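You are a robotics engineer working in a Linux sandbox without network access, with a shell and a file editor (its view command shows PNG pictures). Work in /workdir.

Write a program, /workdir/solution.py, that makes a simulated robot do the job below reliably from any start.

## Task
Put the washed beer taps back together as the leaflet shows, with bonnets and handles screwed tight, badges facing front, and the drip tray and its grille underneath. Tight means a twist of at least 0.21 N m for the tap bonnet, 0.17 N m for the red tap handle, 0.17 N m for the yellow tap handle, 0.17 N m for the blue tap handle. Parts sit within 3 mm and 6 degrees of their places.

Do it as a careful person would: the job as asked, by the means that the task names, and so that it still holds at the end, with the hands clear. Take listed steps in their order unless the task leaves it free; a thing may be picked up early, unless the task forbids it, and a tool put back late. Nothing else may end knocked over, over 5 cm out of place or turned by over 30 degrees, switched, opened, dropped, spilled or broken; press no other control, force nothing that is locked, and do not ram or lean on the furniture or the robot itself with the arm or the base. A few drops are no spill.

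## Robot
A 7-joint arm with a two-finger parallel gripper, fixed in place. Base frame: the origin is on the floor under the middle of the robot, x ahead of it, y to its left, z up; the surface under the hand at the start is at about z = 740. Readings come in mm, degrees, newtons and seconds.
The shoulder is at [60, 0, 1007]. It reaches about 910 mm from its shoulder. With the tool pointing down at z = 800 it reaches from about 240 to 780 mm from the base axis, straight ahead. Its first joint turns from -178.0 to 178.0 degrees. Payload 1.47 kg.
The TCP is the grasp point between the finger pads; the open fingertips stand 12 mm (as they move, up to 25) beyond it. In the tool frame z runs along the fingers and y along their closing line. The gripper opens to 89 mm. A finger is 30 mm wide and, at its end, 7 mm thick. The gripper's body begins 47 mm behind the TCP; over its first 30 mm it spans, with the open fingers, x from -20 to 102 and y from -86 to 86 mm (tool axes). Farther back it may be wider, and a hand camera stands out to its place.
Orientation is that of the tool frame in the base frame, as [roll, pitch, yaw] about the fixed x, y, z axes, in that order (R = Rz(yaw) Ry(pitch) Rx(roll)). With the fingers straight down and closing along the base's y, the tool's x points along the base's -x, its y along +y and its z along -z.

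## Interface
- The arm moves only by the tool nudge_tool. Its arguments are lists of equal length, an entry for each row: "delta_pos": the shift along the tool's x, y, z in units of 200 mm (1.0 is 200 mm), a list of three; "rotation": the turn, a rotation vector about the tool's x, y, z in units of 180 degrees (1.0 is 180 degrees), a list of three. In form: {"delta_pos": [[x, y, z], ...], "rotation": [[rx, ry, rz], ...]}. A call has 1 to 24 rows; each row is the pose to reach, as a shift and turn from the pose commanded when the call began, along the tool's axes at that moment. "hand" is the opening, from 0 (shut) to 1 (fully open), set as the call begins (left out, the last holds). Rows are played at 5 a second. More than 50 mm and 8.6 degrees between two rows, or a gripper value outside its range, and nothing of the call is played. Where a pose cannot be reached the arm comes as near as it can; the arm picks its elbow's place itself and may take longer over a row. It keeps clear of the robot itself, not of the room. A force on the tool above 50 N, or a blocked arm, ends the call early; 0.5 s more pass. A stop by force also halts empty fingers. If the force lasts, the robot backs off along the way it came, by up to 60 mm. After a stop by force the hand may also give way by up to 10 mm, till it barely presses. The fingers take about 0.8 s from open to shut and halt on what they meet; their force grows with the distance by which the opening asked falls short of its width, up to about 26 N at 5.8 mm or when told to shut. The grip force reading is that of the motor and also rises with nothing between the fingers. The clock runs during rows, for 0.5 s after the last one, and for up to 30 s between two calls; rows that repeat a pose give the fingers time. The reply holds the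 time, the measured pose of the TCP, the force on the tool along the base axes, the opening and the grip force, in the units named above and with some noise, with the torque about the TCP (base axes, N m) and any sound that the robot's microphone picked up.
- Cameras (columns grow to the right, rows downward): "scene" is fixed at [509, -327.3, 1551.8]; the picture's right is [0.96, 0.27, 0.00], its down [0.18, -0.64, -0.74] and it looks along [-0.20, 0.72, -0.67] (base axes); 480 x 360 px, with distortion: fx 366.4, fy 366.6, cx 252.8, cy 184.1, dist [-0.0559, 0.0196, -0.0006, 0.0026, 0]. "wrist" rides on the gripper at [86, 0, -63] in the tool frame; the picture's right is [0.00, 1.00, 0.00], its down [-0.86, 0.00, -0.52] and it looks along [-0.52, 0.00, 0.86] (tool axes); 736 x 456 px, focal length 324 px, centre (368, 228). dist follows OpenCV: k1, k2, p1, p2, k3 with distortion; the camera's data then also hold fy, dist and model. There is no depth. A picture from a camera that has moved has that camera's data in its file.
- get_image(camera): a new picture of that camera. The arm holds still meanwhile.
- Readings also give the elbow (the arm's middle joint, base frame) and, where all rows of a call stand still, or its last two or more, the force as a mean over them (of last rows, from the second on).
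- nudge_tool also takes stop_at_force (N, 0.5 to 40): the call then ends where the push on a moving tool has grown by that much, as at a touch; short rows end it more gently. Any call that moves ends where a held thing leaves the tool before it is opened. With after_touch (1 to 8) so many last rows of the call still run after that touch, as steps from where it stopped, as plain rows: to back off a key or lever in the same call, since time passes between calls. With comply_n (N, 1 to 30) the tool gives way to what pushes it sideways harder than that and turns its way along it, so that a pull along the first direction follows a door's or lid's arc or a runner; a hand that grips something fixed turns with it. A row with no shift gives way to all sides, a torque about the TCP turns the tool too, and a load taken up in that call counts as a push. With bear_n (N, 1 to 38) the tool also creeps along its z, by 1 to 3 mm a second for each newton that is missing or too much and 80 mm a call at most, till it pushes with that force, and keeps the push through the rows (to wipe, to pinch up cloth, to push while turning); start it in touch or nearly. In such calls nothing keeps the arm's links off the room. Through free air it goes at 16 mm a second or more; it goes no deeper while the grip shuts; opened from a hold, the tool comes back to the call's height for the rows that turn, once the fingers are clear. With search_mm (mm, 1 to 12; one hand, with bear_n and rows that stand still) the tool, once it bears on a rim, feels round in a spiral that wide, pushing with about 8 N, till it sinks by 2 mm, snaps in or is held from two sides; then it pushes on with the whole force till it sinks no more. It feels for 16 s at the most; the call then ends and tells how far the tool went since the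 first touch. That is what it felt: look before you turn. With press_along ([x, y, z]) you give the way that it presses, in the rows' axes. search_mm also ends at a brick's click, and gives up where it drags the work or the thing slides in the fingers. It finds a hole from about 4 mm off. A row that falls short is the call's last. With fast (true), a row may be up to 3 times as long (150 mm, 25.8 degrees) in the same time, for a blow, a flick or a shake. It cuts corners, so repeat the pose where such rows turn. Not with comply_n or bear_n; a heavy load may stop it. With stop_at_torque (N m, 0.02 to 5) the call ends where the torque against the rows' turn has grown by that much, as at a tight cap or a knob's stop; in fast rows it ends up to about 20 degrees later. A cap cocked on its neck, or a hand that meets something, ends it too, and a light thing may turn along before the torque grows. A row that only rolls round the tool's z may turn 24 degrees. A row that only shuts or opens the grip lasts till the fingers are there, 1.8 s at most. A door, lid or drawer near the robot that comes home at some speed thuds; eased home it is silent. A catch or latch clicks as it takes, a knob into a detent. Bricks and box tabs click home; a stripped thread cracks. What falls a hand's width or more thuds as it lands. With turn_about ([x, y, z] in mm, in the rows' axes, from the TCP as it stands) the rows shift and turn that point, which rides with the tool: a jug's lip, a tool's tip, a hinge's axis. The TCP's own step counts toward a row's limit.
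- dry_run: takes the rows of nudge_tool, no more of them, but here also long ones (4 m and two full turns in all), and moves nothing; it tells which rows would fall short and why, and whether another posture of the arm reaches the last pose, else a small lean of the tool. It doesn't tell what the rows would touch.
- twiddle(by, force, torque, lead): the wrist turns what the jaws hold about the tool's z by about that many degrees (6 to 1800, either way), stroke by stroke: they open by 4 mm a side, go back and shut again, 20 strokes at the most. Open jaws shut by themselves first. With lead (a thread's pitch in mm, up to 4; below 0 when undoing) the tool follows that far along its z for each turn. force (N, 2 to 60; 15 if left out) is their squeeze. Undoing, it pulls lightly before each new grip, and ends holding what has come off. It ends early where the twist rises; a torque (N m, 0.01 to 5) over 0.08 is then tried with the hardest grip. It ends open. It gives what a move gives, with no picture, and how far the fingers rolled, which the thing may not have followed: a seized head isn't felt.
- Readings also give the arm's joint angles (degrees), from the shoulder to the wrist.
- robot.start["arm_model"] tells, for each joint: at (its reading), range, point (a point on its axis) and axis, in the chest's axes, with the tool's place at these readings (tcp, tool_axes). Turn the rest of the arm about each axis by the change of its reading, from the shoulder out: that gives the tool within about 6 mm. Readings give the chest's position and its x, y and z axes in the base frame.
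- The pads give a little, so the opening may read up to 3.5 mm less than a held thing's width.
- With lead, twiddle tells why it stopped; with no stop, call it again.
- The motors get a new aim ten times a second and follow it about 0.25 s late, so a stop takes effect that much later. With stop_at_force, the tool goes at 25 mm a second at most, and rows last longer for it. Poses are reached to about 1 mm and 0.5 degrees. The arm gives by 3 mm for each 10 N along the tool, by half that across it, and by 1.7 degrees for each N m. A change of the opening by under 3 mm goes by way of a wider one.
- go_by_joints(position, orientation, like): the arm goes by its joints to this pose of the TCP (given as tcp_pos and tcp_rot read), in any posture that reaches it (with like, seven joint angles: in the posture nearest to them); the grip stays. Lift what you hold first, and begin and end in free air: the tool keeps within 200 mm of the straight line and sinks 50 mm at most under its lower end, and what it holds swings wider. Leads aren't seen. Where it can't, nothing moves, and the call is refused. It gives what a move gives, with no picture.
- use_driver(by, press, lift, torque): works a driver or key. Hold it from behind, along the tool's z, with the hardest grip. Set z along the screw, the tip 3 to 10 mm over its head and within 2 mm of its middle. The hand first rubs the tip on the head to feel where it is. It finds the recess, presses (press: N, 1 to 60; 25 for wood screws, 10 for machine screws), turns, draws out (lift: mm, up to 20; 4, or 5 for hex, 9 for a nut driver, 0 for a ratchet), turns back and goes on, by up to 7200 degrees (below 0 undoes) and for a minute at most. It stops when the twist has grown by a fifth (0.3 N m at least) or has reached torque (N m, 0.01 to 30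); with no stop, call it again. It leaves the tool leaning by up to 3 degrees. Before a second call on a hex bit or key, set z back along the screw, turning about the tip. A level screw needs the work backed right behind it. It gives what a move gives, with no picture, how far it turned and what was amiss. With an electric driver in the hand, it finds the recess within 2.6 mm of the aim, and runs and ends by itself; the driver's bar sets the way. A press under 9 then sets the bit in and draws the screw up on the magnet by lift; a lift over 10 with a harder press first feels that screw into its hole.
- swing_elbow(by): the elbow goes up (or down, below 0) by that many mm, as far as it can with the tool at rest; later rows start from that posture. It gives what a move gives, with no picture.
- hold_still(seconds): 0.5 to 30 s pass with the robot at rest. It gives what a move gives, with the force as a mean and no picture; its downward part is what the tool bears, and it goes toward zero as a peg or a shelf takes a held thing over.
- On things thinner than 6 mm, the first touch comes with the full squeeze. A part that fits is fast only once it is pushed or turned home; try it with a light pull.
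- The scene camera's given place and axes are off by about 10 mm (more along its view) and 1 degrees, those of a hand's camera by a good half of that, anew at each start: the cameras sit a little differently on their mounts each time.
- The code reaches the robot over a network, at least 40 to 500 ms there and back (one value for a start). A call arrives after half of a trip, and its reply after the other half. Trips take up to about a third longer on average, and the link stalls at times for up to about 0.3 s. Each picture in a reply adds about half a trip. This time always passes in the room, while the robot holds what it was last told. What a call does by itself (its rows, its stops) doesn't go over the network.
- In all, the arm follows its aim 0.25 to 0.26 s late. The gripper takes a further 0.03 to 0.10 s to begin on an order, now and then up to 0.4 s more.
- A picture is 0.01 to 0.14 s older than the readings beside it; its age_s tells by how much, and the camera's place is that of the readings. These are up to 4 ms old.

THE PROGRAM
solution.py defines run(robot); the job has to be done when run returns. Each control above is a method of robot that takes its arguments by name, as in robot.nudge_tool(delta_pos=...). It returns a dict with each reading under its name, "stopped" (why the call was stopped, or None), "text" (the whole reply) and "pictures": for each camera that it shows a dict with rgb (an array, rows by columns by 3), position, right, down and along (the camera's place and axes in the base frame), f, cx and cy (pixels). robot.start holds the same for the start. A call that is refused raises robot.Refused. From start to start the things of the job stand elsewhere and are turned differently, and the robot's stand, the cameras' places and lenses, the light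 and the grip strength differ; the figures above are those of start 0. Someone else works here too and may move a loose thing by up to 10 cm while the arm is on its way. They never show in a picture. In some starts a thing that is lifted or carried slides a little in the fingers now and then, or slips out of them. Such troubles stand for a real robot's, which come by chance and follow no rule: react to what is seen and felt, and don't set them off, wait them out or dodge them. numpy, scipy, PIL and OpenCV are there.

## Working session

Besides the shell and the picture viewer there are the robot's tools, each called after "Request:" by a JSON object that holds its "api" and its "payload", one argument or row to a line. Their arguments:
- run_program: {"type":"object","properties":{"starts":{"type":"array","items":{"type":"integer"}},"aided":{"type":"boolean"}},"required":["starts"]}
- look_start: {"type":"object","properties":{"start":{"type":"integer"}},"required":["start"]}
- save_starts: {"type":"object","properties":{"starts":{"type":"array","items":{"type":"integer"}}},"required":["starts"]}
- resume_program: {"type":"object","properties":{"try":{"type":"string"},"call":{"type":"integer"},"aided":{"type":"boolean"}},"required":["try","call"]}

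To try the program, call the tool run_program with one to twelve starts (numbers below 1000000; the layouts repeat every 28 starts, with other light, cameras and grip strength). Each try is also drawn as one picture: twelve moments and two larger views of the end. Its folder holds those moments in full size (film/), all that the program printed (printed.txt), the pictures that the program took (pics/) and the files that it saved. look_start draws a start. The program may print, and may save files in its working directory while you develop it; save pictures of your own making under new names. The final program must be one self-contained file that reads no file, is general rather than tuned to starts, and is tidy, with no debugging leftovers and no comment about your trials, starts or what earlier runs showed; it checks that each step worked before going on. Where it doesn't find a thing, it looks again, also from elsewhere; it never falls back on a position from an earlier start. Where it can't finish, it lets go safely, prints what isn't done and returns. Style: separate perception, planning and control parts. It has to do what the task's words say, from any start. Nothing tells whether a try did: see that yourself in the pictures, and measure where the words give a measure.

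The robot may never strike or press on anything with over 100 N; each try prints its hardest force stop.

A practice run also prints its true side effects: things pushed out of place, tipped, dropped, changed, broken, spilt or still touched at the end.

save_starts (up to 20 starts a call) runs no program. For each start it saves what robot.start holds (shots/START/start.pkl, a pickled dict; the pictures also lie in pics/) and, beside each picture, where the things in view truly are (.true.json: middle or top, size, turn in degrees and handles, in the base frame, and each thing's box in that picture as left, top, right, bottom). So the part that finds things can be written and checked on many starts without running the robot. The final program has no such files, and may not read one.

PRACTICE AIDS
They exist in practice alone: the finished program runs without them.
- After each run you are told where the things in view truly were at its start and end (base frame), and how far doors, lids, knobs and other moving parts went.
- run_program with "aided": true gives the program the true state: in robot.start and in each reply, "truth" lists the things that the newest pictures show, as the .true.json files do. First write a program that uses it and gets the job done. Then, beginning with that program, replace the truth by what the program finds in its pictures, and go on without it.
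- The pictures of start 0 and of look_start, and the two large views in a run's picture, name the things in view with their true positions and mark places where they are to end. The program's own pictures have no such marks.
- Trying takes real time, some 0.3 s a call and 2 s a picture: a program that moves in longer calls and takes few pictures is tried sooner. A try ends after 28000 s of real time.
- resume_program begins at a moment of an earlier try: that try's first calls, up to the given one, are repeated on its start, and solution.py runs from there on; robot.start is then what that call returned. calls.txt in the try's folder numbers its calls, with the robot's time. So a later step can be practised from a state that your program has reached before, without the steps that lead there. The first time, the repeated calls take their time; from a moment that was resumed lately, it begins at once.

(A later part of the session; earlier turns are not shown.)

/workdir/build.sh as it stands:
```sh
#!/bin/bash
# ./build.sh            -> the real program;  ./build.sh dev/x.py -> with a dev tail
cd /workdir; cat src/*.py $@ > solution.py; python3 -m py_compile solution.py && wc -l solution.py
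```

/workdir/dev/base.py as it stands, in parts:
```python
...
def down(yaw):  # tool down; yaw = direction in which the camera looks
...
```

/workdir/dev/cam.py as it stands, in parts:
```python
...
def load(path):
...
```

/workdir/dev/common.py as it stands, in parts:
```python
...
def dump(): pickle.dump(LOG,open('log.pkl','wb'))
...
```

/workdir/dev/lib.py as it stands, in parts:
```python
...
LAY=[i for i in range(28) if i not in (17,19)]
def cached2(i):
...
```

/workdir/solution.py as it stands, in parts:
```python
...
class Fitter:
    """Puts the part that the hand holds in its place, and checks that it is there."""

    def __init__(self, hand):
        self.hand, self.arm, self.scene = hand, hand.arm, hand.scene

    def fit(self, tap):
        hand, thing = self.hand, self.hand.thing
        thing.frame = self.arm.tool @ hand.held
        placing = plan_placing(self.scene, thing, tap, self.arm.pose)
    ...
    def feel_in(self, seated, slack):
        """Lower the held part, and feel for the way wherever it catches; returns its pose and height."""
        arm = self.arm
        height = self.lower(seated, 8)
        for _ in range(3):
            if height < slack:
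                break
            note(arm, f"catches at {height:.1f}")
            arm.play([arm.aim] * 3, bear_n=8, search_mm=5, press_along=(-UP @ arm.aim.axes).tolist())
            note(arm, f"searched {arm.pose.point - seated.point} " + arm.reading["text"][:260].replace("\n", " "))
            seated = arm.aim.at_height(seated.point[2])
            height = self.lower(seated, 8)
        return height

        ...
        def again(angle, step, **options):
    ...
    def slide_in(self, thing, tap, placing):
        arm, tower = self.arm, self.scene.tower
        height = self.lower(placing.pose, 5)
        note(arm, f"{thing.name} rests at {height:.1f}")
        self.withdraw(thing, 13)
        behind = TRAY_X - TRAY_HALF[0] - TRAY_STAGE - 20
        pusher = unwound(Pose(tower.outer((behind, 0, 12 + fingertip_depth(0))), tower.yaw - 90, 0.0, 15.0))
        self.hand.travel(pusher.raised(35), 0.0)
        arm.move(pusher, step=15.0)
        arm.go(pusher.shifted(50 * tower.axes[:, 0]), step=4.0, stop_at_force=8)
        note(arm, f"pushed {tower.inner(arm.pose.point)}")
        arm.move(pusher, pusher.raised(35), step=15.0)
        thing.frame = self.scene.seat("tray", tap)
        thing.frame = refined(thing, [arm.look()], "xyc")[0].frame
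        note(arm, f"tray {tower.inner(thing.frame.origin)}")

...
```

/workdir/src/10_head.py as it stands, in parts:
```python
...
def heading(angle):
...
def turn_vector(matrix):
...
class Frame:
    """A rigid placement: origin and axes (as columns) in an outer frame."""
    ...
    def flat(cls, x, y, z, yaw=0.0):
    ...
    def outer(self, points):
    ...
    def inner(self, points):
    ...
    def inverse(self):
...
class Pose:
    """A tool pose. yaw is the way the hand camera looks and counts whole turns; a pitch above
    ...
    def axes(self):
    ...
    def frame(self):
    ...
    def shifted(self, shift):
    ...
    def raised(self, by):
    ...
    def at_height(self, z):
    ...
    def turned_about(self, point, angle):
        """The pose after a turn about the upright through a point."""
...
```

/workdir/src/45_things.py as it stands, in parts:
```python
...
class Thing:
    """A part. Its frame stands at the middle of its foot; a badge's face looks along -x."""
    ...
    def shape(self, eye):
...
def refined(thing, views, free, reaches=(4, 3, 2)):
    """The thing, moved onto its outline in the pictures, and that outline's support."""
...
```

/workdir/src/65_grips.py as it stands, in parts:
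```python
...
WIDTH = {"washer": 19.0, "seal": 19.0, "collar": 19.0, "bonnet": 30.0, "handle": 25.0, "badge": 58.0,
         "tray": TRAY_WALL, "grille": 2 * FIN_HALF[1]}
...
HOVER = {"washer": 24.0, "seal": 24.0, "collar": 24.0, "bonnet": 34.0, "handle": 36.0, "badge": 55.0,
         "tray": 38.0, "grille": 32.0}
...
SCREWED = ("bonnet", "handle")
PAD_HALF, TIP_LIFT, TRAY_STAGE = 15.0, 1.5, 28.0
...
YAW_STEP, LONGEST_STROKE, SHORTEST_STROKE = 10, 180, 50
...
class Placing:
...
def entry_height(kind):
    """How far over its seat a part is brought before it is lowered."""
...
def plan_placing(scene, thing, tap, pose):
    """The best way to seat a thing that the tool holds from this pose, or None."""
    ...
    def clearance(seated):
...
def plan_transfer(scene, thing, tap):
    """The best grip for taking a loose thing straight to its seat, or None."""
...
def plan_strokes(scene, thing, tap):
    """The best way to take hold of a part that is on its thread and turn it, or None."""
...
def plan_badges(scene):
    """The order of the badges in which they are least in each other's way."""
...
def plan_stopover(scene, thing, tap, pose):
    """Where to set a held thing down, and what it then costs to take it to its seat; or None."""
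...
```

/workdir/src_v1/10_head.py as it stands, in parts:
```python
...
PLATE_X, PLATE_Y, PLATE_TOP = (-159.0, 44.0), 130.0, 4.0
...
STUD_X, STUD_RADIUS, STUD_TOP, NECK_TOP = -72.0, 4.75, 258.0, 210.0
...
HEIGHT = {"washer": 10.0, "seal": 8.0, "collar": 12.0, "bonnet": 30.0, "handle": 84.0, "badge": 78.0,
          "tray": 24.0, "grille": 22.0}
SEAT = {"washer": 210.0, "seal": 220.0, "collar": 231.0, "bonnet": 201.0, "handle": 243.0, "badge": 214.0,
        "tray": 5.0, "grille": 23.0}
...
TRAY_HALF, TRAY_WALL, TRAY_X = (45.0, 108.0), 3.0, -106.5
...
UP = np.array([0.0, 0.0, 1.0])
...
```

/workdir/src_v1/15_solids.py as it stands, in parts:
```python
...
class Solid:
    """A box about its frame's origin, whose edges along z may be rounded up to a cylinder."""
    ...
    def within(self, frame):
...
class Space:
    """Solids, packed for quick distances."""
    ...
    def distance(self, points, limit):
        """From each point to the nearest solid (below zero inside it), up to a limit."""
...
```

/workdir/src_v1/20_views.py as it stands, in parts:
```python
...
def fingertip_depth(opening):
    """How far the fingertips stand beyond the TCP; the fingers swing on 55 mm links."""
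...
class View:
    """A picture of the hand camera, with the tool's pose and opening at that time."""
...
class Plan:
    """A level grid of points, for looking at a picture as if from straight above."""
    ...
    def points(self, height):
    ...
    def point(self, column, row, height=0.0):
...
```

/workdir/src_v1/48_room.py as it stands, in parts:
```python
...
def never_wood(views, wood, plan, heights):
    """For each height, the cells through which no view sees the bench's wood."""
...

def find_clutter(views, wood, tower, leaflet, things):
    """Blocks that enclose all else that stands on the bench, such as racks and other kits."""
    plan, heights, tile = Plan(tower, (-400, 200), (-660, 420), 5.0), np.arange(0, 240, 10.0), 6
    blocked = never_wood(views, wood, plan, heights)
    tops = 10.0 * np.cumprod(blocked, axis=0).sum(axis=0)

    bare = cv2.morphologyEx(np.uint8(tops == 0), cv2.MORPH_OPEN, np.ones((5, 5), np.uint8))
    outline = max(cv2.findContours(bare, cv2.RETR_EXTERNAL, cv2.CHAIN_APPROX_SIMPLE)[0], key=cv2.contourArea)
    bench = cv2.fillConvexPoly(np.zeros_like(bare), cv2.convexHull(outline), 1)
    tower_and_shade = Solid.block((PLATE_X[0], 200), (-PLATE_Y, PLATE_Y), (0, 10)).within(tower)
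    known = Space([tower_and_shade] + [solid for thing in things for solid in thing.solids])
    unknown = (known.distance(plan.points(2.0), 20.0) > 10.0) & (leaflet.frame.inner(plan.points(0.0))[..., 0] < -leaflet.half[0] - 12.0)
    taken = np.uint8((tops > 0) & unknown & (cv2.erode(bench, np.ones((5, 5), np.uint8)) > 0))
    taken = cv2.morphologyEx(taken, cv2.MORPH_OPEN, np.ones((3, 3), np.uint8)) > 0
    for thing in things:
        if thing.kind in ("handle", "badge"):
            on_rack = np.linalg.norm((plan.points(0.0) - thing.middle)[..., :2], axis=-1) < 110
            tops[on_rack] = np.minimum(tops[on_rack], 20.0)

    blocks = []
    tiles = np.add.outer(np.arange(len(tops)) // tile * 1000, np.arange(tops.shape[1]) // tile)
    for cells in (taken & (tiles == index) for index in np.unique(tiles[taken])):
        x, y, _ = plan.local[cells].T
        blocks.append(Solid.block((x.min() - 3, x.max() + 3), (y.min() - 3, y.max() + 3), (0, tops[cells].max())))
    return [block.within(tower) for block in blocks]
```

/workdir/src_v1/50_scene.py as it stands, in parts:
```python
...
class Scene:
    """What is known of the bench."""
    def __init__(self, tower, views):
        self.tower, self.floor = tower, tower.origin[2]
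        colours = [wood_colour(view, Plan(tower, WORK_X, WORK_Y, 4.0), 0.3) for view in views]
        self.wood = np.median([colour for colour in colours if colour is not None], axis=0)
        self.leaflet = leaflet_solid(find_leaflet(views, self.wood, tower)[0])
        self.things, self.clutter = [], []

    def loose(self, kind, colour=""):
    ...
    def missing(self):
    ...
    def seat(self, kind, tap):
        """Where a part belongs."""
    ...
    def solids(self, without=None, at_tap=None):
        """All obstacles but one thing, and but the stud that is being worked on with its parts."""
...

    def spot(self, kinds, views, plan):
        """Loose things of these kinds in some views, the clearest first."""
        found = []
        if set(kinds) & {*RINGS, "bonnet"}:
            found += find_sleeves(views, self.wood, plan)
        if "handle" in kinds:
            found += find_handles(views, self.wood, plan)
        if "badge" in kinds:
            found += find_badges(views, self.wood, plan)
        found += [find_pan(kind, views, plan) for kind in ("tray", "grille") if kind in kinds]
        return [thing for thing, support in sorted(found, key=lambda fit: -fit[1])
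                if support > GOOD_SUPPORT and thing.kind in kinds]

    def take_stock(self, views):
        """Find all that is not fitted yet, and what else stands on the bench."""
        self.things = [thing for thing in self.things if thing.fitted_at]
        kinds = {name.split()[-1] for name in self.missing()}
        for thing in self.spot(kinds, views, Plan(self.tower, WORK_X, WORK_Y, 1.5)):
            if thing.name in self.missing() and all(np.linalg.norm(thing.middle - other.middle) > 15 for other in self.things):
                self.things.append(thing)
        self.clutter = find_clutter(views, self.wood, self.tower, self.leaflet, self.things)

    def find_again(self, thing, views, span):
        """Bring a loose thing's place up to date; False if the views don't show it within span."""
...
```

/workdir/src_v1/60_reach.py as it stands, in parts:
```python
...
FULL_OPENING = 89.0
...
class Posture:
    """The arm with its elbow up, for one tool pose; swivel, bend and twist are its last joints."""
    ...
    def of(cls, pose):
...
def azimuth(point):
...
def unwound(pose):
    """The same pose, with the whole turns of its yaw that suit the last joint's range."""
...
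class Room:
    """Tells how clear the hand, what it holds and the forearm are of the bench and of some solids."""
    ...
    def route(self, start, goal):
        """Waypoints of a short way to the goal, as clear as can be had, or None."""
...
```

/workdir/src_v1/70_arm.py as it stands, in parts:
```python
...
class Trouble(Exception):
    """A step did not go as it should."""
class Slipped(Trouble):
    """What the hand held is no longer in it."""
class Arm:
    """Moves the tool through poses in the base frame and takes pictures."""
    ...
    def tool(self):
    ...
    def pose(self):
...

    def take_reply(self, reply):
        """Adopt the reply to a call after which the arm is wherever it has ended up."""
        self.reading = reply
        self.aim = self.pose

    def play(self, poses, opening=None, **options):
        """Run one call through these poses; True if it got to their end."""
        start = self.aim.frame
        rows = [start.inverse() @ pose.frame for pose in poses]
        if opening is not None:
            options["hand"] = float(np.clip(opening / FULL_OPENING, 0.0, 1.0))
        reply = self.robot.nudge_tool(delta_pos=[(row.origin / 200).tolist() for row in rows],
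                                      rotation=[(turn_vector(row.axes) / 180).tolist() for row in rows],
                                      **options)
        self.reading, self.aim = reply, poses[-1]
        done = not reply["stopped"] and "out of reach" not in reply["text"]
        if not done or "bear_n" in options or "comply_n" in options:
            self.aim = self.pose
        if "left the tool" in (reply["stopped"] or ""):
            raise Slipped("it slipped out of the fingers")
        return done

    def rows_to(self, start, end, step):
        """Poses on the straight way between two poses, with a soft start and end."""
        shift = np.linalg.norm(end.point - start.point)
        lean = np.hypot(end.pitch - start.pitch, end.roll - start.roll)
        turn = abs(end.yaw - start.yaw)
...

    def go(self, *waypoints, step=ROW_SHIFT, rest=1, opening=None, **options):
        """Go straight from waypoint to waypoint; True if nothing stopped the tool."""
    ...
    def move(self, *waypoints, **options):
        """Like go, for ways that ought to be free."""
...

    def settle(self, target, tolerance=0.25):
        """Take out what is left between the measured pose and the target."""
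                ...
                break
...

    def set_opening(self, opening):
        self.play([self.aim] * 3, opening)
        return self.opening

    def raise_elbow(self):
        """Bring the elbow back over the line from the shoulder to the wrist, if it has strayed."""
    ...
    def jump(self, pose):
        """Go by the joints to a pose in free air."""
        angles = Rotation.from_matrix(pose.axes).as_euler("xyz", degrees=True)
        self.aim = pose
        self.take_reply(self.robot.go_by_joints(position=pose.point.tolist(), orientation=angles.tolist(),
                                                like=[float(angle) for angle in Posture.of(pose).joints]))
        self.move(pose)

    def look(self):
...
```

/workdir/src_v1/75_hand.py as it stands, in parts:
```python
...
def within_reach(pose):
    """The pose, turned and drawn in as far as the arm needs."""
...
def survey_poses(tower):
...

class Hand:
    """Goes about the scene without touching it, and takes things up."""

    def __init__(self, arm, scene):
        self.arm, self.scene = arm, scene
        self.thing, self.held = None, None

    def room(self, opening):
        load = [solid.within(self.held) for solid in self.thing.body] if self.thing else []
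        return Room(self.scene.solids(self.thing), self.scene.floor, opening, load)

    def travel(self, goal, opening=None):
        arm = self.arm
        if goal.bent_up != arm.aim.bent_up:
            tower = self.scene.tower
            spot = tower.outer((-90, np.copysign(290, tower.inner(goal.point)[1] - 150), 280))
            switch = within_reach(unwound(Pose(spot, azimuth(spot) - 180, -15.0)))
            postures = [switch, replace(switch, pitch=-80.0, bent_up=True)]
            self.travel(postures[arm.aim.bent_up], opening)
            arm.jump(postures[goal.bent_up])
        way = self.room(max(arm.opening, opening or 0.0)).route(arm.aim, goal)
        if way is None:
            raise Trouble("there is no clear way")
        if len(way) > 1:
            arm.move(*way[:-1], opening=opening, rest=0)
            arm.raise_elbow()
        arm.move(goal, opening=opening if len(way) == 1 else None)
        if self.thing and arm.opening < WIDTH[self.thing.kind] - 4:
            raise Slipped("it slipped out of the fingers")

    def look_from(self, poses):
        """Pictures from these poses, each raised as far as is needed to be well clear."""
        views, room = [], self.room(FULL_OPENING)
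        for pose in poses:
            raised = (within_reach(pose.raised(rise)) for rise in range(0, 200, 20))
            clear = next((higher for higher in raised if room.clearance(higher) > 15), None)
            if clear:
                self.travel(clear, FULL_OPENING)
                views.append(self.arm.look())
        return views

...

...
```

```bash
cd /workdir && python - <<'E'
p='src/48_room.py'; s=open(p).read()
a=s.index('def find_clutter')
s=s[:a]+'''def find_clutter(views, wood, tower, leaflet, things):
    """Blocks that enclose all else that stands on the bench, and spots that lie well on it."""
    plan, heights, tile = Plan(tower, (-400, 200), (-660, 420), 5.0), np.arange(0, 240, 10.0), 6
    ground = plan.points(0.0)
    tops = 10.0 * np.cumprod(never_wood(views, wood, plan, heights), axis=0).sum(axis=0)

    bare = cv2.morphologyEx(np.uint8(tops == 0), cv2.MORPH_OPEN, np.ones((5, 5), np.uint8))
    outline = max(cv2.findContours(bare, cv2.RETR_EXTERNAL, cv2.CHAIN_APPROX_SIMPLE)[0], key=cv2.contourArea)
    bench = cv2.fillConvexPoly(np.zeros_like(bare), cv2.convexHull(outline), 1)
    from_edge = plan.step * cv2.distanceTransform(bench, cv2.DIST_L2, 3)
    tower_and_shade = Solid.block((PLATE_X[0], 200), (-PLATE_Y, PLATE_Y), (0, 10)).within(tower)
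    known = Space([tower_and_shade] + [solid for thing in things for solid in thing.solids])
    before_leaflet = leaflet.frame.inner(ground)[..., 0] < -leaflet.half[0] - 12.0
    taken = np.uint8((tops > 0) & (known.distance(ground + 2 * UP, 20.0) > 10.0) & before_leaflet & (from_edge > 12))
    taken = cv2.morphologyEx(taken, cv2.MORPH_OPEN, np.ones((3, 3), np.uint8)) > 0
    for thing in things:
        if thing.kind in ("handle", "badge") and not thing.fitted_at:
            on_rack = np.linalg.norm((ground - thing.middle)[..., :2], axis=-1) < 110
            tops[on_rack] = np.minimum(tops[on_rack], 20.0)

    blocks = []
    tiles = np.add.outer(np.arange(len(tops)) // tile * 1000, np.arange(tops.shape[1]) // tile)
    for cells in (taken & (tiles == index) for index in np.unique(tiles[taken])):
        x, y, _ = plan.local[cells].T
        block = Solid.block((x.min() - 3, x.max() + 3), (y.min() - 3, y.max() + 3), (0, tops[cells].max()))
        blocks.append(block.within(tower))
    return blocks, ground[::3, ::3][from_edge[::3, ::3] > 60]


'''
open(p,'w').write(s)
p='src/50_scene.py'; s=open(p).read()
s=s.replace("self.things, self.clutter = [], []","self.things, self.clutter, self.spots, self.slots = [], [], [], []")
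s=s.replace('''        self.clutter = find_clutter(views, self.wood, self.tower, self.leaflet, self.things)
''','''        self.clutter, self.spots = find_clutter(views, self.wood, self.tower, self.leaflet, self.things)
        self.slots = self.slots or [thing.frame for thing in self.things if thing.kind == "badge" and not thing.lying]
''')
s=s.replace('''    def spot(self, kinds''','''    def supposing(self, thing, frame, fitted_at=""):
        """Copies of the scene and of one of its things, with that thing elsewhere."""
        scene, moved = copy(self), replace(thing, frame=frame, fitted_at=fitted_at)
        scene.things = [moved if other is thing else other for other in self.things]
        return scene, moved

    def free_slots(self, badge):
        return [slot for slot in self.slots
                if all(np.linalg.norm(other.frame.origin - slot.origin) > 20 for other in self.things if other is not badge)]

    def free_spots(self, thing):
        """A few roomy spots on the bench, neither very near to the robot nor far from it."""
        room = Space(self.solids(thing)).distance(self.spots + 3 * UP, 120.0)
        rating = room - 0.25 * np.abs(np.linalg.norm(self.spots[:, :2], axis=1) - 520)
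        chosen = []
        for index in np.argsort(-rating):
            if room[index] > HEIGHT[thing.kind] / 2 + 15 and all(np.linalg.norm(self.spots[index] - spot) > 70 for spot in chosen):
                chosen.append(self.spots[index])
        return chosen[:3]

    def spot(self, kinds''')
open(p,'w').write(s)
E
rm dev/cache/scene*.pkl
cat > dev/p14.py <<'E'
exec(open('/workdir/dev/lib.py').read())
import os
def scene_of(i):
    f=f'/workdir/dev/cache/scene{i}.pkl'
    if os.path.exists(f): return pickle.load(open(f,'rb'))
    V,T,tr=cached2(i); S=Scene(T,V); S.take_stock(V)
    y=[t for t in tr if t['name']=='yellow badge'][0]
    F=Frame.flat(*y['centre'][:2],T.origin[2]+6,y['yaw']+90)
    S.things=[t for t in S.things if t.kind!='badge']+[Thing('badge',F@Frame.flat(-80*k,0,0),c) for k,c in enumerate(('yellow','red','blue'))]
    S.clutter,S.spots=find_clutter(V,S.wood,T,S.leaflet,S.things); S.slots=[t.frame for t in S.things if t.kind=='badge']
    pickle.dump(S,open(f,'wb')); return S
REST=[(k,'blue') for k in('washer','seal','bonnet','collar','handle')]+[(k,c) for c in('yellow','red') for k in('washer','seal','bonnet','collar')]+[('handle','yellow'),('handle','red'),('tray','holder'),('grille','holder')]
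if __name__=='__main__':
  for i in [int(a) for a in sys.argv[1:]] or LAY:
    S=scene_of(i); t0=time.time(); order=plan_badges(S); out=f'{i} {S.missing()} {"".join(c[0] for c in order)} '
    at=Pose(S.tower.outer((-250,0,400)),S.tower.yaw-120)
    for k,tap in [('badge',c) for c in order]+REST:
        c=[(plan_transfer(S,t,tap),t) for t in S.loose(k,tap)]
        c=[x for x in c if x[0]]
        if not c: out+=f'\n   FAIL {k} {tap} {[S.tower.inner(t.frame.origin) for t in S.loose(k,tap)]}\n'; t=S.loose(k,tap)[0]
        else:
            G,t=min(c,key=lambda x:x[0].cost); g=G.pose; sc=G.cost; pl=plan_placing(S,t,tap,g)
            if sc>4 or abs(g.roll)>1: out+=f"{k[:2]}{g.pitch:.0f}"+(f"r{g.roll:.0f}" if abs(g.roll)>1 else '')+f"/{sc:.0f}"+('*' if G.hover!=HOVER[k] else '')+('B' if pl.pose.bent_up and k!='grille' else '')+' '
            if k!='grille':
                r=Room(S.solids(),S.floor,G.opening).route(at,g.raised(G.hover)); out+='' if r else f' NOROUTE1{k} '
            held=g.frame.inverse()@t.frame
            r=Room(S.solids(t),S.floor,WIDTH[k],[b.within(held) for b in t.body]).route(g.raised(G.hover*1.1),pl.pose.raised(entry_height(k))); out+='' if r else f' NOROUTE2{k} '
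            at=pl.pose.raised(entry_height(k)+10)
            if k in SCREWED:
                t.frame=S.seat(k,tap); q=plan_strokes(S,t,tap)
                if not q or q.stroke<150 or q.pose.pitch<-1: out+=f"{k[0]}{tap[0]}({pl.stroke};{q.pose.pitch:.0f},{q.stroke}) " if q else 'NOSTROKE '
        t.frame=S.seat(k,tap); t.fitted_at=tap
    print(out,'%.0fs'%(time.time()-t0),flush=True)
E
export OMP_NUM_THREADS=1 OPENBLAS_NUM_THREADS=1
(python dev/p14.py 26 23 0 1 2 3 4 5 6 7 8 9 10 > v/plan_a.txt 2>&1 &) ; (python dev/p14.py 11 12 13 14 15 16 18 20 21 22 24 25 27 > v/plan_b.txt 2>&1 &) ; sleep 120; cat v/plan_?.txt
```

```text
26 [] ryb ba-26r-34/3* bb(140;-8,130) br(140;-8,130) hr(120;-8,120)  15s
23 [] rby bb(120;-8,120) hb(100;-16,100) by(50;-8,50) br(150;-8,130) co-58/9*  NOROUTE1collar  NOROUTE2collar hy(120;-16,120) hr(120;-16,120)  27s
0 [] rby bb(140;-8,140) se-30/9* br(180;-8,130)  32s
11 [] rby bb(140;-8,140) by(140;-0,140) br(180;-8,130)  NOROUTE1collar  NOROUTE2collar hr(140;-8,140)  17s
12 [] rby bb(140;-8,140) br(180;-8,130)  18s
13 [] rby ba-29r12/1* bb(180;-8,130) by(140;-0,140) br(140;-8,140) co0/4  18s
```

```bash
cd /workdir && python - <<'E'
p='src/70_arm.py'; s=open(p).read()
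a=s.index('    def settle'); b=s.index('    def set_opening')
s=s[:a]+'''    def true_up(self):
        """In free air, take out any lasting offset between the aim and the measured pose."""
        target, misses = self.aim, []
        for rise in (8.0, 4.0, 0.0):
            self.move(target.raised(rise), step=3.0)
            misses.append(self.pose.point - self.aim.point)
        note(self, f"true up {np.array(misses).tolist()}")
        self.aim = replace(self.pose, point=target.point + np.mean(misses, axis=0))
        self.move(target, step=3.0)

'''+s[b:]
s=s.replace('''    def take_reply(self, reply):
        """Adopt the reply to a call after which the arm is wherever it has ended up."""
        self.reading = reply
        self.aim = self.pose

''','')
s=s.replace('''        self.aim = pose
        self.take_reply(self.robot.go_by_joints(position=pose.point.tolist(), orientation=angles.tolist(),
                                                like=[float(angle) for angle in Posture.of(pose).joints]))
        self.move(pose)
''','''        self.reading = self.robot.go_by_joints(position=pose.point.tolist(), orientation=angles.tolist(),
                                               like=[float(angle) for angle in Posture.of(pose).joints])
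        self.aim = pose
        self.check(not self.reading["stopped"])
        self.true_up()
''')
a=s.index('        if not done or "bear_n"'); b=s.index('    def rows_to')
s=s[:a]+'''        return self.check(done and "bear_n" not in options)

    def check(self, arrived):
        """Take note of where a call has left the tool, and of whether its load is still there."""
        if not arrived:
            self.aim = self.pose
        if "left the tool" in (self.reading["stopped"] or ""):
            raise Slipped("it slipped out of the fingers")
        return arrived

'''+s[b:]
s=s.replace("self.play([self.aim] * 3, opening)","self.play([self.aim] * 2, opening)")
open(p,'w').write(s)

p='src/75_hand.py'; s=open(p).read()
a=s.index('class Hand:')
s=s[:a]+'''class Hand:
    """Goes about the scene without touching it, takes things up and sets them down."""

    def __init__(self, arm, scene):
        self.arm, self.scene = arm, scene
        self.thing, self.held = None, None

    def room(self, opening):
        load = [solid.within(self.held) for solid in self.thing.body] if self.thing else []
        return Room(self.scene.solids(self.thing), self.scene.floor, opening, load)

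    def travel(self, goal, opening=None):
        arm = self.arm
        if goal.bent_up != arm.aim.bent_up:
            tower = self.scene.tower
            spot = tower.outer((-90, np.copysign(290, tower.inner(goal.point)[1] - 150), 280))
            switch = within_reach(unwound(Pose(spot, azimuth(spot) - 180, -15.0)))
            postures = [switch, replace(switch, pitch=-80.0, bent_up=True)]
            self.travel(postures[arm.aim.bent_up], opening)
            arm.jump(postures[goal.bent_up])
        way = self.room(max(arm.opening, opening or 0.0)).route(arm.aim, goal)
        if way is None:
            raise Trouble("there is no clear way")
        if len(way) > 1 and not self.thing:
            arm.move(way[0], opening=opening, rest=0)
            arm.raise_elbow()
            way, opening = way[1:], None
        arm.move(*way, opening=opening)
        arm.raise_elbow()
        if self.thing and arm.opening < WIDTH[self.thing.kind] - 4:
            raise Slipped("it slipped out of the fingers")

    def look_from(self, poses):
        """Pictures from these poses, each raised as far as is needed to be well clear."""
        views, room = [], self.room(FULL_OPENING)
        for pose in poses:
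            raised = (within_reach(pose.raised(rise)) for rise in range(0, 200, 20))
            clear = next((higher for higher in raised if room.clearance(higher) > 15), None)
            if clear:
                self.travel(clear, FULL_OPENING if self.room(FULL_OPENING).clearance(self.arm.aim, strict=False) > 2 else None)
                if self.arm.opening < FULL_OPENING - 5:
                    self.arm.set_opening(FULL_OPENING)
                views.append(self.arm.look())
        return views

    def look_around(self, point):
        """Pictures of a spot from three sides."""
        back = azimuth(point) - 180
        above = point + 170 * UP
        return self.look_from([Pose(above - 20 * heading(back + turn), back + turn, -12.0) for turn in (70, 0, -70)])

    def take_stock(self):
        self.scene.take_stock(self.look_from(survey_poses(self.scene.tower)))

    def choose(self, things, tap):
        """Of some things, the one that is easiest to get, and its grip."""
        for plan in (plan_transfer, plan_detour):
            options = [(thing, plan(self.scene, thing, tap)) for thing in things]
            options = [(thing, grip) for thing, grip in options if grip]
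            if options:
                return min(options, key=lambda option: option[1].cost)
        raise Trouble("it is out of reach" if things else "it is nowhere to be seen")

    def fetch(self, kind, tap):
        """Take up a part of this kind, after a last look at it from close by."""
        arm, scene = self.arm, self.scene
        thing, grip = self.choose(scene.loose(kind, tap), tap)
        for _ in range(6):
            self.travel(grip.pose.raised(grip.hover), grip.opening)
            before = thing.frame
            if not (scene.find_again(thing, [arm.look()], 40) or scene.find_again(thing, self.look_around(thing.middle), 140)):
                raise Trouble("it is no longer where it was")
            change = thing.frame @ before.inverse()
            note(arm, f"shift {thing.frame.origin - before.origin} turn {turn_vector(change.axes)}")
            if np.linalg.norm(thing.frame.origin - before.origin) < 3.0 and np.linalg.norm(turn_vector(change.axes)) < 5.0:
                if np.linalg.norm(arm.aim.point - grip.pose.point) < grip.hover + 5:
                    pose = Pose.of(change @ grip.pose.frame, grip.pose.yaw, grip.pose.bent_up)
                    return self.grasp(thing, replace(grip, pose=pose))
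            thing, grip = self.choose([thing], tap)
        raise Trouble("it does not keep still")

    def grasp(self, thing, grip):
        arm, pose = self.arm, grip.pose
        arm.go(pose.raised(grip.hover - 3), pose.raised(3.0), pose, step=5.0, stop_at_force=5)
        note(arm, f"miss {arm.pose.point - pose.point}")
        if arm.pose.point[2] - pose.point[2] > 3.0:
            raise Trouble("the fingers met something on their way down to it")
        if abs(arm.set_opening(0.0) - WIDTH[thing.kind] + 0.5) > 2.2:
            raise Trouble(f"the fingers shut to {arm.opening:.1f} mm on it")
        self.thing, self.held = thing, pose.frame.inverse() @ thing.frame
        self.held.origin[[0, 2]] += (pose.point - arm.pose.point) @ pose.axes[:, [0, 2]]
        if not arm.go(pose.raised(1.1 * grip.hover), step=10.0, stop_at_force=12, rest=0):
            raise Trouble("it does not come free")

    def lower(self, rest, force, below=3.0):
        """Lower the load till it rests; returns how high over the given pose the tool then is."""
        arm, slow = self.arm, rest.raised(5.0)
        if arm.aim.point[2] < slow.point[2] + 3 or arm.go(slow, step=5.0, stop_at_force=force, rest=0):
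            arm.go(rest.raised(-below), step=2.0, stop_at_force=force)
        return arm.pose.point[2] - rest.point[2]

    def release(self, play):
        thing, self.thing = self.thing, None
        thing.frame = self.arm.tool @ self.held
        self.arm.set_opening(WIDTH[thing.kind] + play)

    def set_down(self, tap):
        """Set the load down where it is easy to take up again."""
        arm, thing = self.arm, self.thing
        thing.frame = arm.tool @ self.held
        stopover = plan_stopover(self.scene, thing, tap, arm.pose)
        if stopover is None:
            raise Trouble("there is no room to set it down")
        self.travel(stopover[0].raised(35))
        self.lower(stopover[0], 5)
        self.release(8)
        arm.move(arm.aim.raised(45), step=15.0)


'''
open(p,'w').write(s)
E
cat > src/80_fitting.py <<'E'
# ======================================================================================
# Control: fitting the parts
# ======================================================================================

THREAD_PITCH, THREAD_LENGTH = 1.5, 4.5
TIGHT = {"bonnet": 0.21, "handle": 0.17}
SNUG = 0.12


class Fitter:
    """Puts the part that the hand holds in its place, and checks that it is there."""

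    def __init__(self, hand, tap):
        self.hand, self.arm, self.scene = hand, hand.arm, hand.scene
        self.thing, self.kind, self.tap = hand.thing, hand.thing.kind, tap
        self.seat = self.scene.seat(self.kind, tap)
        self.turned = 0.0

    def fit(self):
        """False if the part can't be seated the way it is held."""
        self.thing.frame = self.arm.tool @ self.hand.held
        placing = plan_placing(self.scene, self.thing, self.tap, self.arm.pose)
        if placing is None:
            return False
        self.hand.travel(placing.pose.raised(entry_height(self.kind)))
        steps = {"badge": self.plug, "bonnet": self.screw, "handle": self.screw, "tray": self.slide_in, "grille": self.lay_in}
        steps.get(self.kind, self.slip_on)(placing)
        self.thing.fitted_at = self.tap
        return True

    def feel_in(self, seated, slack):
        """Lower the part, and feel for the way wherever it catches more than slack over its seat."""
        arm, height = self.arm, self.hand.lower(seated, 8)
        for _ in range(3):
            if height < slack:
                break
            note(arm, f"catches at {height:.1f} off {arm.pose.point - seated.point}")
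            arm.look()
            arm.play([arm.aim] * 3, bear_n=8, search_mm=5, press_along=(-UP @ arm.aim.axes).tolist())
            note(arm, f"searched {arm.pose.point - seated.point} " + arm.reading["text"][:360].replace("\n", " "))
            seated = arm.aim.at_height(seated.point[2])
            height = self.hand.lower(seated, 8)
        note(arm, f"{self.thing.name} rests at {height:.1f} off {(arm.pose.point - seated.point)[:2]}")
        if height >= slack:
            raise Trouble("it does not go in")
        return height

    def inspect(self, free):
        """Measure in pictures where the part sits."""
        found, support = refined(replace(self.thing, frame=self.seat), [self.arm.look()], free)
        miss = self.seat.inverse() @ found.frame
        note(self.arm, f"inspect {self.thing.name} {miss.origin} {turn_vector(miss.axes)} support {support:.2f}")
        self.thing.frame = self.seat
        return found.frame

    def withdraw(self, rise):
        self.arm.move(self.arm.aim.raised(rise), step=20.0)

    def slip_on(self, placing):
        self.feel_in(placing.pose, STUD_TOP - SEAT[self.kind] - 8.0)
        self.hand.release(7)
        self.withdraw(entry_height(self.kind) + 8)
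        self.inspect("z")

    def plug(self, placing):
        self.feel_in(placing.pose, 4.0)
        self.hand.release(6)
        self.withdraw(55)
        self.inspect("zb")

    def stroke(self, angle, step, **options):
        """Shut the fingers and turn the part clockwise by up to an angle; True if it went all the way."""
        arm, start = self.arm, self.arm.aim
        turns = np.linspace(0, angle, int(np.ceil(angle / step)) + 1)
        rows = [start.turned_about(self.seat.origin, -turn).raised(-THREAD_PITCH * turn / 360) for turn in turns]
        free = arm.play(rows[:1] + rows, 0.0, fast=abs(start.pitch) > 0.1, **options)
        note(arm, f"{self.turned:.0f} + {start.yaw - arm.aim.yaw:.0f} pitch {arm.aim.pitch:.0f}")
        self.turned += start.yaw - arm.aim.yaw
        if abs(arm.opening - WIDTH[self.kind]) > 3.0:
            raise Trouble("it is not on its thread")
        return free

    def next_stroke(self, strokes, angle, step, **options):
        """Open the fingers, turn them back, and make a stroke."""
        arm = self.arm
        start = strokes.pose.raised(max(THREAD_LENGTH - THREAD_PITCH * self.turned / 360, 0.0))
        back = start.yaw - arm.aim.yaw
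        shares = np.linspace(1, 0, int(abs(back) / 21) + 2)[1:]
        rows = [start.turned_about(self.seat.origin, -back * share) for share in shares]
        arm.play([arm.aim] + rows, WIDTH[self.kind] + 8, fast=True)
        return self.stroke(min(angle, strokes.stroke), step, **options)

    def screw(self, placing):
        arm, kind = self.arm, self.kind
        self.feel_in(placing.pose.raised(THREAD_LENGTH), 4.0)
        if placing.stroke:
            self.stroke(placing.stroke, 15.0, stop_at_torque=SNUG)
        self.hand.release(8)
        self.thing.frame = self.seat
        strokes = plan_strokes(self.scene, self.thing, self.tap)
        if abs(strokes.pose.pitch - arm.aim.pitch) > 1.5:
            self.withdraw(entry_height(kind))
            self.hand.travel(strokes.pose.raised(entry_height(kind) + THREAD_LENGTH))
            arm.move(strokes.pose.raised(THREAD_LENGTH), step=15.0)
        while self.turned < 1800:
            if not self.next_stroke(strokes, LONGEST_STROKE, 17.0, stop_at_torque=SNUG):
                spy(arm, kind)
                if not self.next_stroke(strokes, 88, 22.0, stop_at_torque=TIGHT[kind] + 0.03):
                    break
        spy(arm, kind)
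        self.next_stroke(strokes, 66, 22.0)
        arm.set_opening(WIDTH[kind] + 8)
        self.withdraw(entry_height(kind) + 15)
        self.inspect("z")
        spy(arm, kind, False)

    def slide_in(self, placing):
        arm, tower = self.arm, self.scene.tower
        height = self.hand.lower(placing.pose, 5)
        note(arm, f"tray rests at {height:.1f}")
        self.hand.release(13)
        self.withdraw(30)
        behind = TRAY_X - TRAY_HALF[0] - TRAY_STAGE - 20
        pusher = unwound(Pose(tower.outer((behind, 0, 12 + fingertip_depth(0))), tower.yaw - 90, 0.0, 15.0))
        self.hand.travel(pusher.raised(35), 0.0)
        arm.move(pusher, step=15.0)
        arm.go(pusher.shifted(55 * tower.axes[:, 0]), step=4.0, stop_at_force=8)
        note(arm, f"pushed {tower.inner(arm.pose.point)}")
        arm.move(pusher, pusher.raised(35), step=15.0)
        self.thing.frame = self.inspect("xyc")

    def lay_in(self, placing):
        height = self.hand.lower(placing.pose, 4, below=8.0)
        note(self.arm, f"grille rests at {height:.1f} off {self.arm.pose.point - placing.pose.point}")
        self.hand.release(9)
        self.arm.move(self.arm.aim.raised(20), self.arm.aim.raised(30).shifted(-80 * self.scene.tower.axes[:, 0]), step=15.0)
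        self.inspect("xyc")


E
cat > src/90_run.py <<'E'
# ======================================================================================
# The job
# ======================================================================================

LOWER_PARTS = ("washer", "seal", "bonnet", "collar")
AFTER_BADGES = ([(kind, "blue") for kind in LOWER_PARTS + ("handle",)]
                + [(kind, tap) for tap in ("yellow", "red") for kind in LOWER_PARTS]
                + [("handle", "yellow"), ("handle", "red"), ("tray", "holder"), ("grille", "holder")])


def do_step(hand, kind, tap):
    for attempt in range(3):
        try:
            hand.fetch(kind, tap)
            if Fitter(hand, tap).fit():
                return True
            hand.set_down(tap)
        except Trouble as trouble:
            note(hand.arm, f"TROUBLE {trouble} at {hand.scene.tower.inner(hand.arm.pose.point)}")
            hand.arm.look()
            if str(trouble) in ("it is nowhere to be seen", "it is out of reach"):
                return False
            if hand.thing and not isinstance(trouble, Slipped):
                hand.arm.move(hand.arm.aim.raised(30))
                hand.set_down(tap)
                continue
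            hand.thing = None
            hand.arm.set_opening(hand.arm.opening + 8)
            hand.arm.move(hand.arm.aim.raised(30))
            hand.take_stock()
    return False


def run(robot):
    arm = Arm(robot)
    scene = first_survey(arm)
    hand = Hand(arm, scene)
    for kind, tap in ([("badge", tap) for tap in plan_badges(scene)] + AFTER_BADGES)[PICK]:
        if not do_step(hand, kind, tap):
            print("not done:", kind, tap)
E
cat > dev/trace.py <<'E'


# ---- dev tracing ----
import pickle,time,traceback,sys,builtins
LOG=[]; TAG=['']; SC=[None]; PICK=slice(None); OUT=open('log.txt','w',buffering=1)
def print(*a,**k): builtins.print(*a,file=OUT)
np.set_printoptions(precision=1,suppress=True,linewidth=200)
def _look(self):
    r=self.robot.get_image(camera='wrist'); p=r['pictures']['wrist']
    q=dict(p); q['rgb']=cv2.imencode('.png',p['rgb'])[1]
    h=HAND[0]
    LOG.append(dict(pic=q,o=self.tool.origin,a=self.tool.axes,opening=self.opening,q=self.reading['joint angles'],truth=r.get('truth'),tag=TAG[0],t=self.reading['time_s'],
        held=h and h.thing and (h.thing.kind,h.held.origin.copy(),h.held.axes.copy())))
    self.truth=r.get('truth')
    if h and h.thing and self.truth:
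        th=h.thing; mid=(self.tool@h.held).outer(HEIGHT[th.kind]/2*UP)
        c=[t for t in self.truth if np.linalg.norm(t['centre']-mid)<25 and th.kind in t['name']]
        if c: t=min(c,key=lambda t:np.linalg.norm(t['centre']-mid)); print('   in hand off',(t['centre']-mid)@self.tool.axes,'tilt',t['tilt'])
    return View(p,self.tool,self.opening,self.mount)
Arm.look=_look
HAND=[None]
def spy(arm,kind,look=True):
    if look: arm.look()
    c=[t for t in arm.truth or [] if kind in t['name'] and np.linalg.norm((t['centre']-arm.pose.point)[:2])<25 and t['centre'][2]>900]
    print('      spy',[(t['centre'],t['yaw'],t['tilt']) for t in c])
def note(arm,text):
    r=arm.reading
    print(f"   [{len(LOG)}] {r['time_s']:.0f}s",text,'F',r['force'],'Tz',r['ft_torque'][2],'w',r['opening'],r['grasp_force'],(r['stopped'] or '')[8:40])
_play=Arm.play
def play(self,*a,**k):
    try: return _play(self,*a,**k)
    finally:
        for l in self.reading['text'].split('\n'):
            if 'heard' in l.lower() or 'out of reach' in l: print('      SOUND',f"{self.reading['time_s']:.0f}s",l[:200])
Arm.play=play
_fetch=Hand.fetch
def fetch(self,kind,tap):
    TAG[0]=f'{kind} {tap}'; HAND[0]=self; SC[0]=self.scene; print(kind,tap,f"cpu {time.process_time():.0f}"); _fetch(self,kind,tap)
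    a=self.arm; note(a,f"holds {self.scene.tower.inner(self.thing.middle)} axis {self.thing.axis} yaw {a.aim.yaw-self.scene.tower.yaw:.0f} pitch {a.aim.pitch:.0f} q {np.round(a.reading['joint angles']).astype(int)}")
Hand.fetch=fetch
_first=first_survey
def first_survey(arm):
    s=_first(arm); SC[0]=s; print('tower',s.tower.origin,round(s.tower.yaw,2),'mount',arm.mount.error,'missing',s.missing()); return s
_run=run
def run(robot):
    global ARM
    _init=Arm.__init__
    def init(self,robot):
        global ARM; _init(self,robot); ARM=self
    Arm.__init__=init
    try: _run(robot); note(ARM,'END')
    except Exception: print(traceback.format_exc(limit=-4)); note(ARM,'CRASH'); ARM.look()
    finally:
        s=SC[0]
        pickle.dump(dict(log=LOG,error=ARM.mount.error,tower=s and (s.tower.origin,s.tower.axes),wood=s and s.wood),open('trace.pkl','wb'))
E
cat v/plan_?.txt
```

```text
26 [] ryb ba-26r-34/3* bb(140;-8,130) br(140;-8,130) hr(120;-8,120)  15s
23 [] rby bb(120;-8,120) hb(100;-16,100) by(50;-8,50) br(150;-8,130) co-58/9*  NOROUTE1collar  NOROUTE2collar hy(120;-16,120) hr(120;-16,120)  27s
0 [] rby bb(140;-8,140) se-30/9* br(180;-8,130)  32s
1 [] byr ba-29r12/1* bb(180;-8,130) by(140;-0,140) br(140;-8,130) co-40/10*  57s
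11 [] rby bb(140;-8,140) by(140;-0,140) br(180;-8,130)  NOROUTE1collar  NOROUTE2collar hr(140;-8,140)  17s
12 [] rby bb(140;-8,140) br(180;-8,130)  18s
13 [] rby ba-29r12/1* bb(180;-8,130) by(140;-0,140) br(140;-8,140) co0/4  18s
14 [] rby bb(140;-8,130) by(140;-0,140) br(180;-8,130) co-48/5  27s
```

```bash
cd /workdir && ./build.sh dev/trace.py && cat > dev/short.py <<'E'
PICK=np.array([0,5,6,7,18,19])
_ls=list
class _L(list):
    def __getitem__(s,k): return [list.__getitem__(s,i) for i in k]
    def __radd__(s,o): return _L(list(o)+list(s))
AFTER_BADGES=_L(AFTER_BADGES)
E
./build.sh dev/trace.py dev/short.py; cd /tmp && python -c "
import sys; sys.path.insert(0,'/workdir'); import solution as s; print(([1,2,3]+s.AFTER_BADGES)[s.PICK])"
```

```text
1957 solution.py
1963 solution.py
[1, ('bonnet', 'blue'), ('collar', 'blue'), ('handle', 'blue'), ('tray', 'holder'), ('grille', 'holder')]
```

Request:
{"api": "run_program", "payload": {
  "starts": [138,1,12,32],
  "aided": true
}}

```text
start 138: the program ran to its end; ended at 422 s after 168 calls; force stops 0; side effects: none; picture: runs/025_start138/film.png
truly, at the start (base frame, mm): ball washer middle [495.0, -85.0, 745.0], turned -140.0 degrees; seal ring middle [404.0, 163.0, 744.0], turned 114.0 degrees; brass collar middle [679.0, -234.0, 746.0], turned 59.0 degrees; red badge middle [690.0, 479.0, 785.0], turned -90.0 degrees; ball washer middle [500.0, -156.0, 745.0], turned 133.0 degrees; seal ring middle [441.0, -185.0, 744.0], turned 55.0 degrees; brass collar middle [539.0, -105.0, 746.0], turned 29.0 degrees; yellow badge middle [770.0, 479.0, 785.0], turned -90.0 degrees; ball washer middle [436.0, -36.0, 745.0], turned 12.0 degrees; seal ring middle [493.0, -236.0, 744.0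], turned 94.0 degrees; brass collar middle [560.0, -149.0, 746.0], turned -77.0 degrees; blue badge middle [610.0, 478.0, 785.0], turned -90.0 degrees; drip tray middle [485.0, 182.0, 752.0], turned -93.0 degrees; drip grille middle [758.0, -147.0, 751.0], turned -93.0 degrees; tap bonnet middle [569.0, 11.0, 755.0], turned 60.0 degrees; red tap handle middle [616.0, 337.0, 796.0], turned 88.0 degrees
truly, at the end (base frame, mm): ball washer middle [495.0, -85.0, 745.0], turned -140.0 degrees; brass collar middle [653.0, 89.0, 977.0], turned 58.0 degrees; red badge middle [725.0, 242.0, 993.0], turned -89.0 degrees; ball washer middle [500.0, -156.0, 745.0], turned 133.0 degrees; brass collar middle [533.0, -12.0, 746.0], turned 28.0 degrees; yellow badge middle [770.0, 479.0, 785.0], turned -90.0 degrees; ball washer middle [436.0, -36.0, 745.0], turned 12.0 degrees; seal ring middle [493.0, -236.0, 744.0], turned 94.0 degrees; brass collar middle [560.0, -149.0, 746.0], turned -77.0 degrees; blue badge middle [610.0, 478.0, 785.0], turned -90.0 degrees; drip tray middle [619.0, 164.0, 757.0], turned -90.0 degrees; drip grille middle [618.0, 156.0, 770.0], turned -90.0 degrees; tap bonnet middle [569.0, 11.0, 755.0], turned 60.0 degrees; red tap handle middle [616.0, 337.0, 796.0], turned 88.0 degrees; tap bonnet middle [653.0, 89.0, 956.0], turned 122.0 degrees; yellow tap handle middle [691.0, 334.0, 796.0], turned 88.0 degrees

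start 1: the program ran to its end; ended at 496 s after 206 calls; force stops 0; side effects: none; picture: runs/025_start1/film.png
truly, at the start (base frame, mm): ball washer middle [387.0, 207.0, 745.0], turned 84.0 degrees; seal ring middle [405.0, 263.0, 744.0], turned 82.0 degrees; brass collar middle [580.0, 231.0, 746.0], turned 139.0 degrees; red badge middle [171.0, 641.0, 785.0], turned -45.0 degrees; ball washer middle [563.0, 450.0, 745.0], turned 120.0 degrees; seal ring middle [454.0, 184.0, 744.0], turned -59.0 degrees; brass collar middle [522.0, 518.0, 746.0], turned 24.0 degrees; yellow badge middle [228.0, 698.0, 785.0], turned -45.0 degrees; ball washer middle [445.0, 87.0, 745.0], turned 97.0 degrees; seal ring middle [150.0, 500.0, 744.0], turned 168.0 degrees; brass collar middle [647.0, 249.0, 746.0], turned -130.0 degrees; blue badge middle [115.0, 585.0, 785.0], turned -45.0 degrees; drip tray middle [266.0, 351.0, 752.0], turned -51.0 degrees; drip grille middle [664.0, 332.0, 751.0], turned -45.0 degrees; tap bonnet middle [521.0, 337.0, 755.0], turned 147.0 degrees; red tap handle middle [282.0, 641.0, 796.0], turned 134.0 degrees
truly, at the end (base frame, mm): ball washer middle [387.0, 207.0, 745.0], turned 84.0 degrees; seal ring middle [405.0, 263.0, 744.0], turned 82.0 degrees; brass collar middle [434.0, 418.0, 977.0], turned 138.0 degrees; red badge middle [171.0, 640.0, 785.0], turned -45.0 degrees; ball washer middle [554.0, 447.0, 745.0], turned 115.0 degrees; seal ring middle [454.0, 184.0, 744.0], turned -59.0 degrees; brass collar middle [522.0, 518.0, 746.0], turned 24.0 degrees; ball washer middle [445.0, 87.0, 745.0], turned 97.0 degrees; seal ring middle [150.0, 500.0, 744.0], turned 168.0 degrees; brass collar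 middle [647.0, 249.0, 746.0], turned -130.0 degrees; blue badge middle [562.0, 472.0, 753.0], turned 162.0 degrees; drip tray middle [338.0, 426.0, 762.0], turned -45.0 degrees; drip grille middle [664.0, 332.0, 751.0], turned -45.0 degrees; tap bonnet middle [521.0, 337.0, 755.0], turned 147.0 degrees; red tap handle middle [282.0, 641.0, 796.0], turned 134.0 degrees; tap bonnet middle [434.0, 419.0, 956.0], turned -169.0 degrees

start 12: the program ran to its end; ended at 461 s after 204 calls; force stops 0; side effects: drip grille is still touched; picture: runs/025_start12/film.png
truly, at the start (base frame, mm): ball washer middle [364.0, 304.0, 745.0], turned 135.0 degrees; seal ring middle [551.0, 110.0, 744.0], turned 7.0 degrees; brass collar middle [434.0, 182.0, 746.0], turned -141.0 degrees; red badge middle [78.0, 639.0, 785.0], turned -35.0 degrees; ball washer middle [123.0, 303.0, 745.0], turned 137.0 degrees; seal ring middle [442.0, 557.0, 744.0], turned -100.0 degrees; brass collar middle [317.0, 232.0, 746.0], turned -176.0 degrees; yellow badge middle [123.0, 705.0, 785.0], turned -35.0 degrees; ball washer middle [513.0, 183.0, 745.0], turned 29.0 degrees; seal ring middle [567.0, 175.0, 744.0], turned -5.0 degrees; brass collar middle [358.0, 135.0, 746.0], turned -23.0 degrees; blue badge middle [32.0, 574.0, 785.0], turned -35.0 degrees; drip tray middle [208.0, 354.0, 752.0], turned -54.0 degrees; drip grille middle [607.0, 346.0, 751.0], turned -61.0 degrees; tap bonnet middle [411.0, 347.0, 755.0], turned 130.0 degrees; red tap handle middle [145.0, 554.0, 796.0], turned 147.0 degrees
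truly, at the end (base frame, mm): ball washer middle [364.0, 304.0, 745.0], turned 135.0 degrees; brass collar middle [434.0, 182.0, 746.0], turned -141.0 degrees; red badge middle [307.0, 577.0, 993.0], turned -45.0 degrees; ball washer middle [123.0, 303.0, 745.0], turned 137.0 degrees; seal ring middle [442.0, 557.0, 744.0], turned -100.0 degrees; brass collar middle [363.0, 419.0, 977.0], turned -173.0 degrees; yellow badge middle [123.0, 705.0, 785.0], turned -35.0 degrees; ball washer middle [513.0, 183.0, 745.0], turned 29.0 degrees; seal ring middle [567.0, 175.0, 744.0], turned -5.0 degrees; brass collar middle [358.0, 135.0, 746.0], turned -23.0 degrees; blue badge middle [32.0, 574.0, 785.0], turned -35.0 degrees; drip tray middle [286.0, 448.0, 757.0], turned -45.0 degrees; drip grille middle [231.0, 306.0, 836.0], turned -47.0 degrees; tap bonnet middle [411.0, 347.0, 755.0], turned 130.0 degrees; red tap handle middle [145.0, 554.0, 796.0], turned 147.0 degrees; tap bonnet middle [363.0, 419.0, 956.0], turned 39.0 degrees

start 32: the program ran to its end; ended at 331 s after 156 calls; force stops 0; side effects: none; picture: runs/025_start32/film.png
truly, at the start (base frame, mm): ball washer middle [586.0, 25.0, 745.0], turned -134.0 degrees; seal ring middle [483.0, -241.0, 744.0], turned -79.0 degrees; brass collar middle [393.0, -87.0, 746.0], turned -58.0 degrees; red badge middle [484.0, 431.0, 785.0], turned -85.0 degrees; ball washer middle [620.0, -247.0, 745.0], turned 50.0 degrees; seal ring middle [307.0, -71.0, 744.0], turned 168.0 degrees; brass collar middle [466.0, -5.0, 746.0], turned -122.0 degrees; yellow badge middle [564.0, 438.0, 785.0], turned -85.0 degrees; ball washer middle [413.0, -134.0, 745.0], turned 43.0 degrees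; seal ring middle [419.0, -20.0, 744.0], turned 40.0 degrees; brass collar middle [435.0, -223.0, 746.0], turned -151.0 degrees; blue badge middle [405.0, 425.0, 785.0], turned -85.0 degrees; drip tray middle [383.0, 160.0, 752.0], turned -88.0 degrees; drip grille middle [652.0, -103.0, 751.0], turned -90.0 degrees; tap bonnet middle [546.0, -23.0, 755.0], turned 55.0 degrees; red tap handle middle [410.0, 344.0, 796.0], turned 147.0 degrees
truly, at the end (base frame, mm): ball washer middle [586.0, 25.0, 745.0], turned -134.0 degrees; seal ring middle [483.0, -241.0, 744.0], turned -79.0 degrees; brass collar middle [393.0, -87.0, 746.0], turned -58.0 degrees; red badge middle [625.0, 241.0, 993.0], turned -90.0 degrees; brass collar middle [466.0, -5.0, 746.0], turned -122.0 degrees; yellow badge middle [564.0, 438.0, 785.0], turned -85.0 degrees; seal ring middle [419.0, -20.0, 744.0], turned 40.0 degrees; brass collar middle [553.0, 89.0, 977.0], turned -151.0 degrees; blue badge middle [405.0, 425.0, 785.0], turned -85.0 degrees; drip tray middle [519.0, 164.0, 757.0], turned -90.0 degrees; drip grille middle [520.0, 168.0, 775.0], turned -90.0 degrees; tap bonnet middle [546.0, -23.0, 755.0], turned 55.0 degrees; red tap handle middle [410.0, 344.0, 796.0], turned 147.0 degrees; tap bonnet middle [553.0, 89.0, 956.0], turned 144.0 degrees; yellow tap handle middle [484.0, 341.0, 796.0], turned 132.0 degrees; tap bonnet middle [555.0, -164.0, 755.0], turned 84.0 degrees
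```

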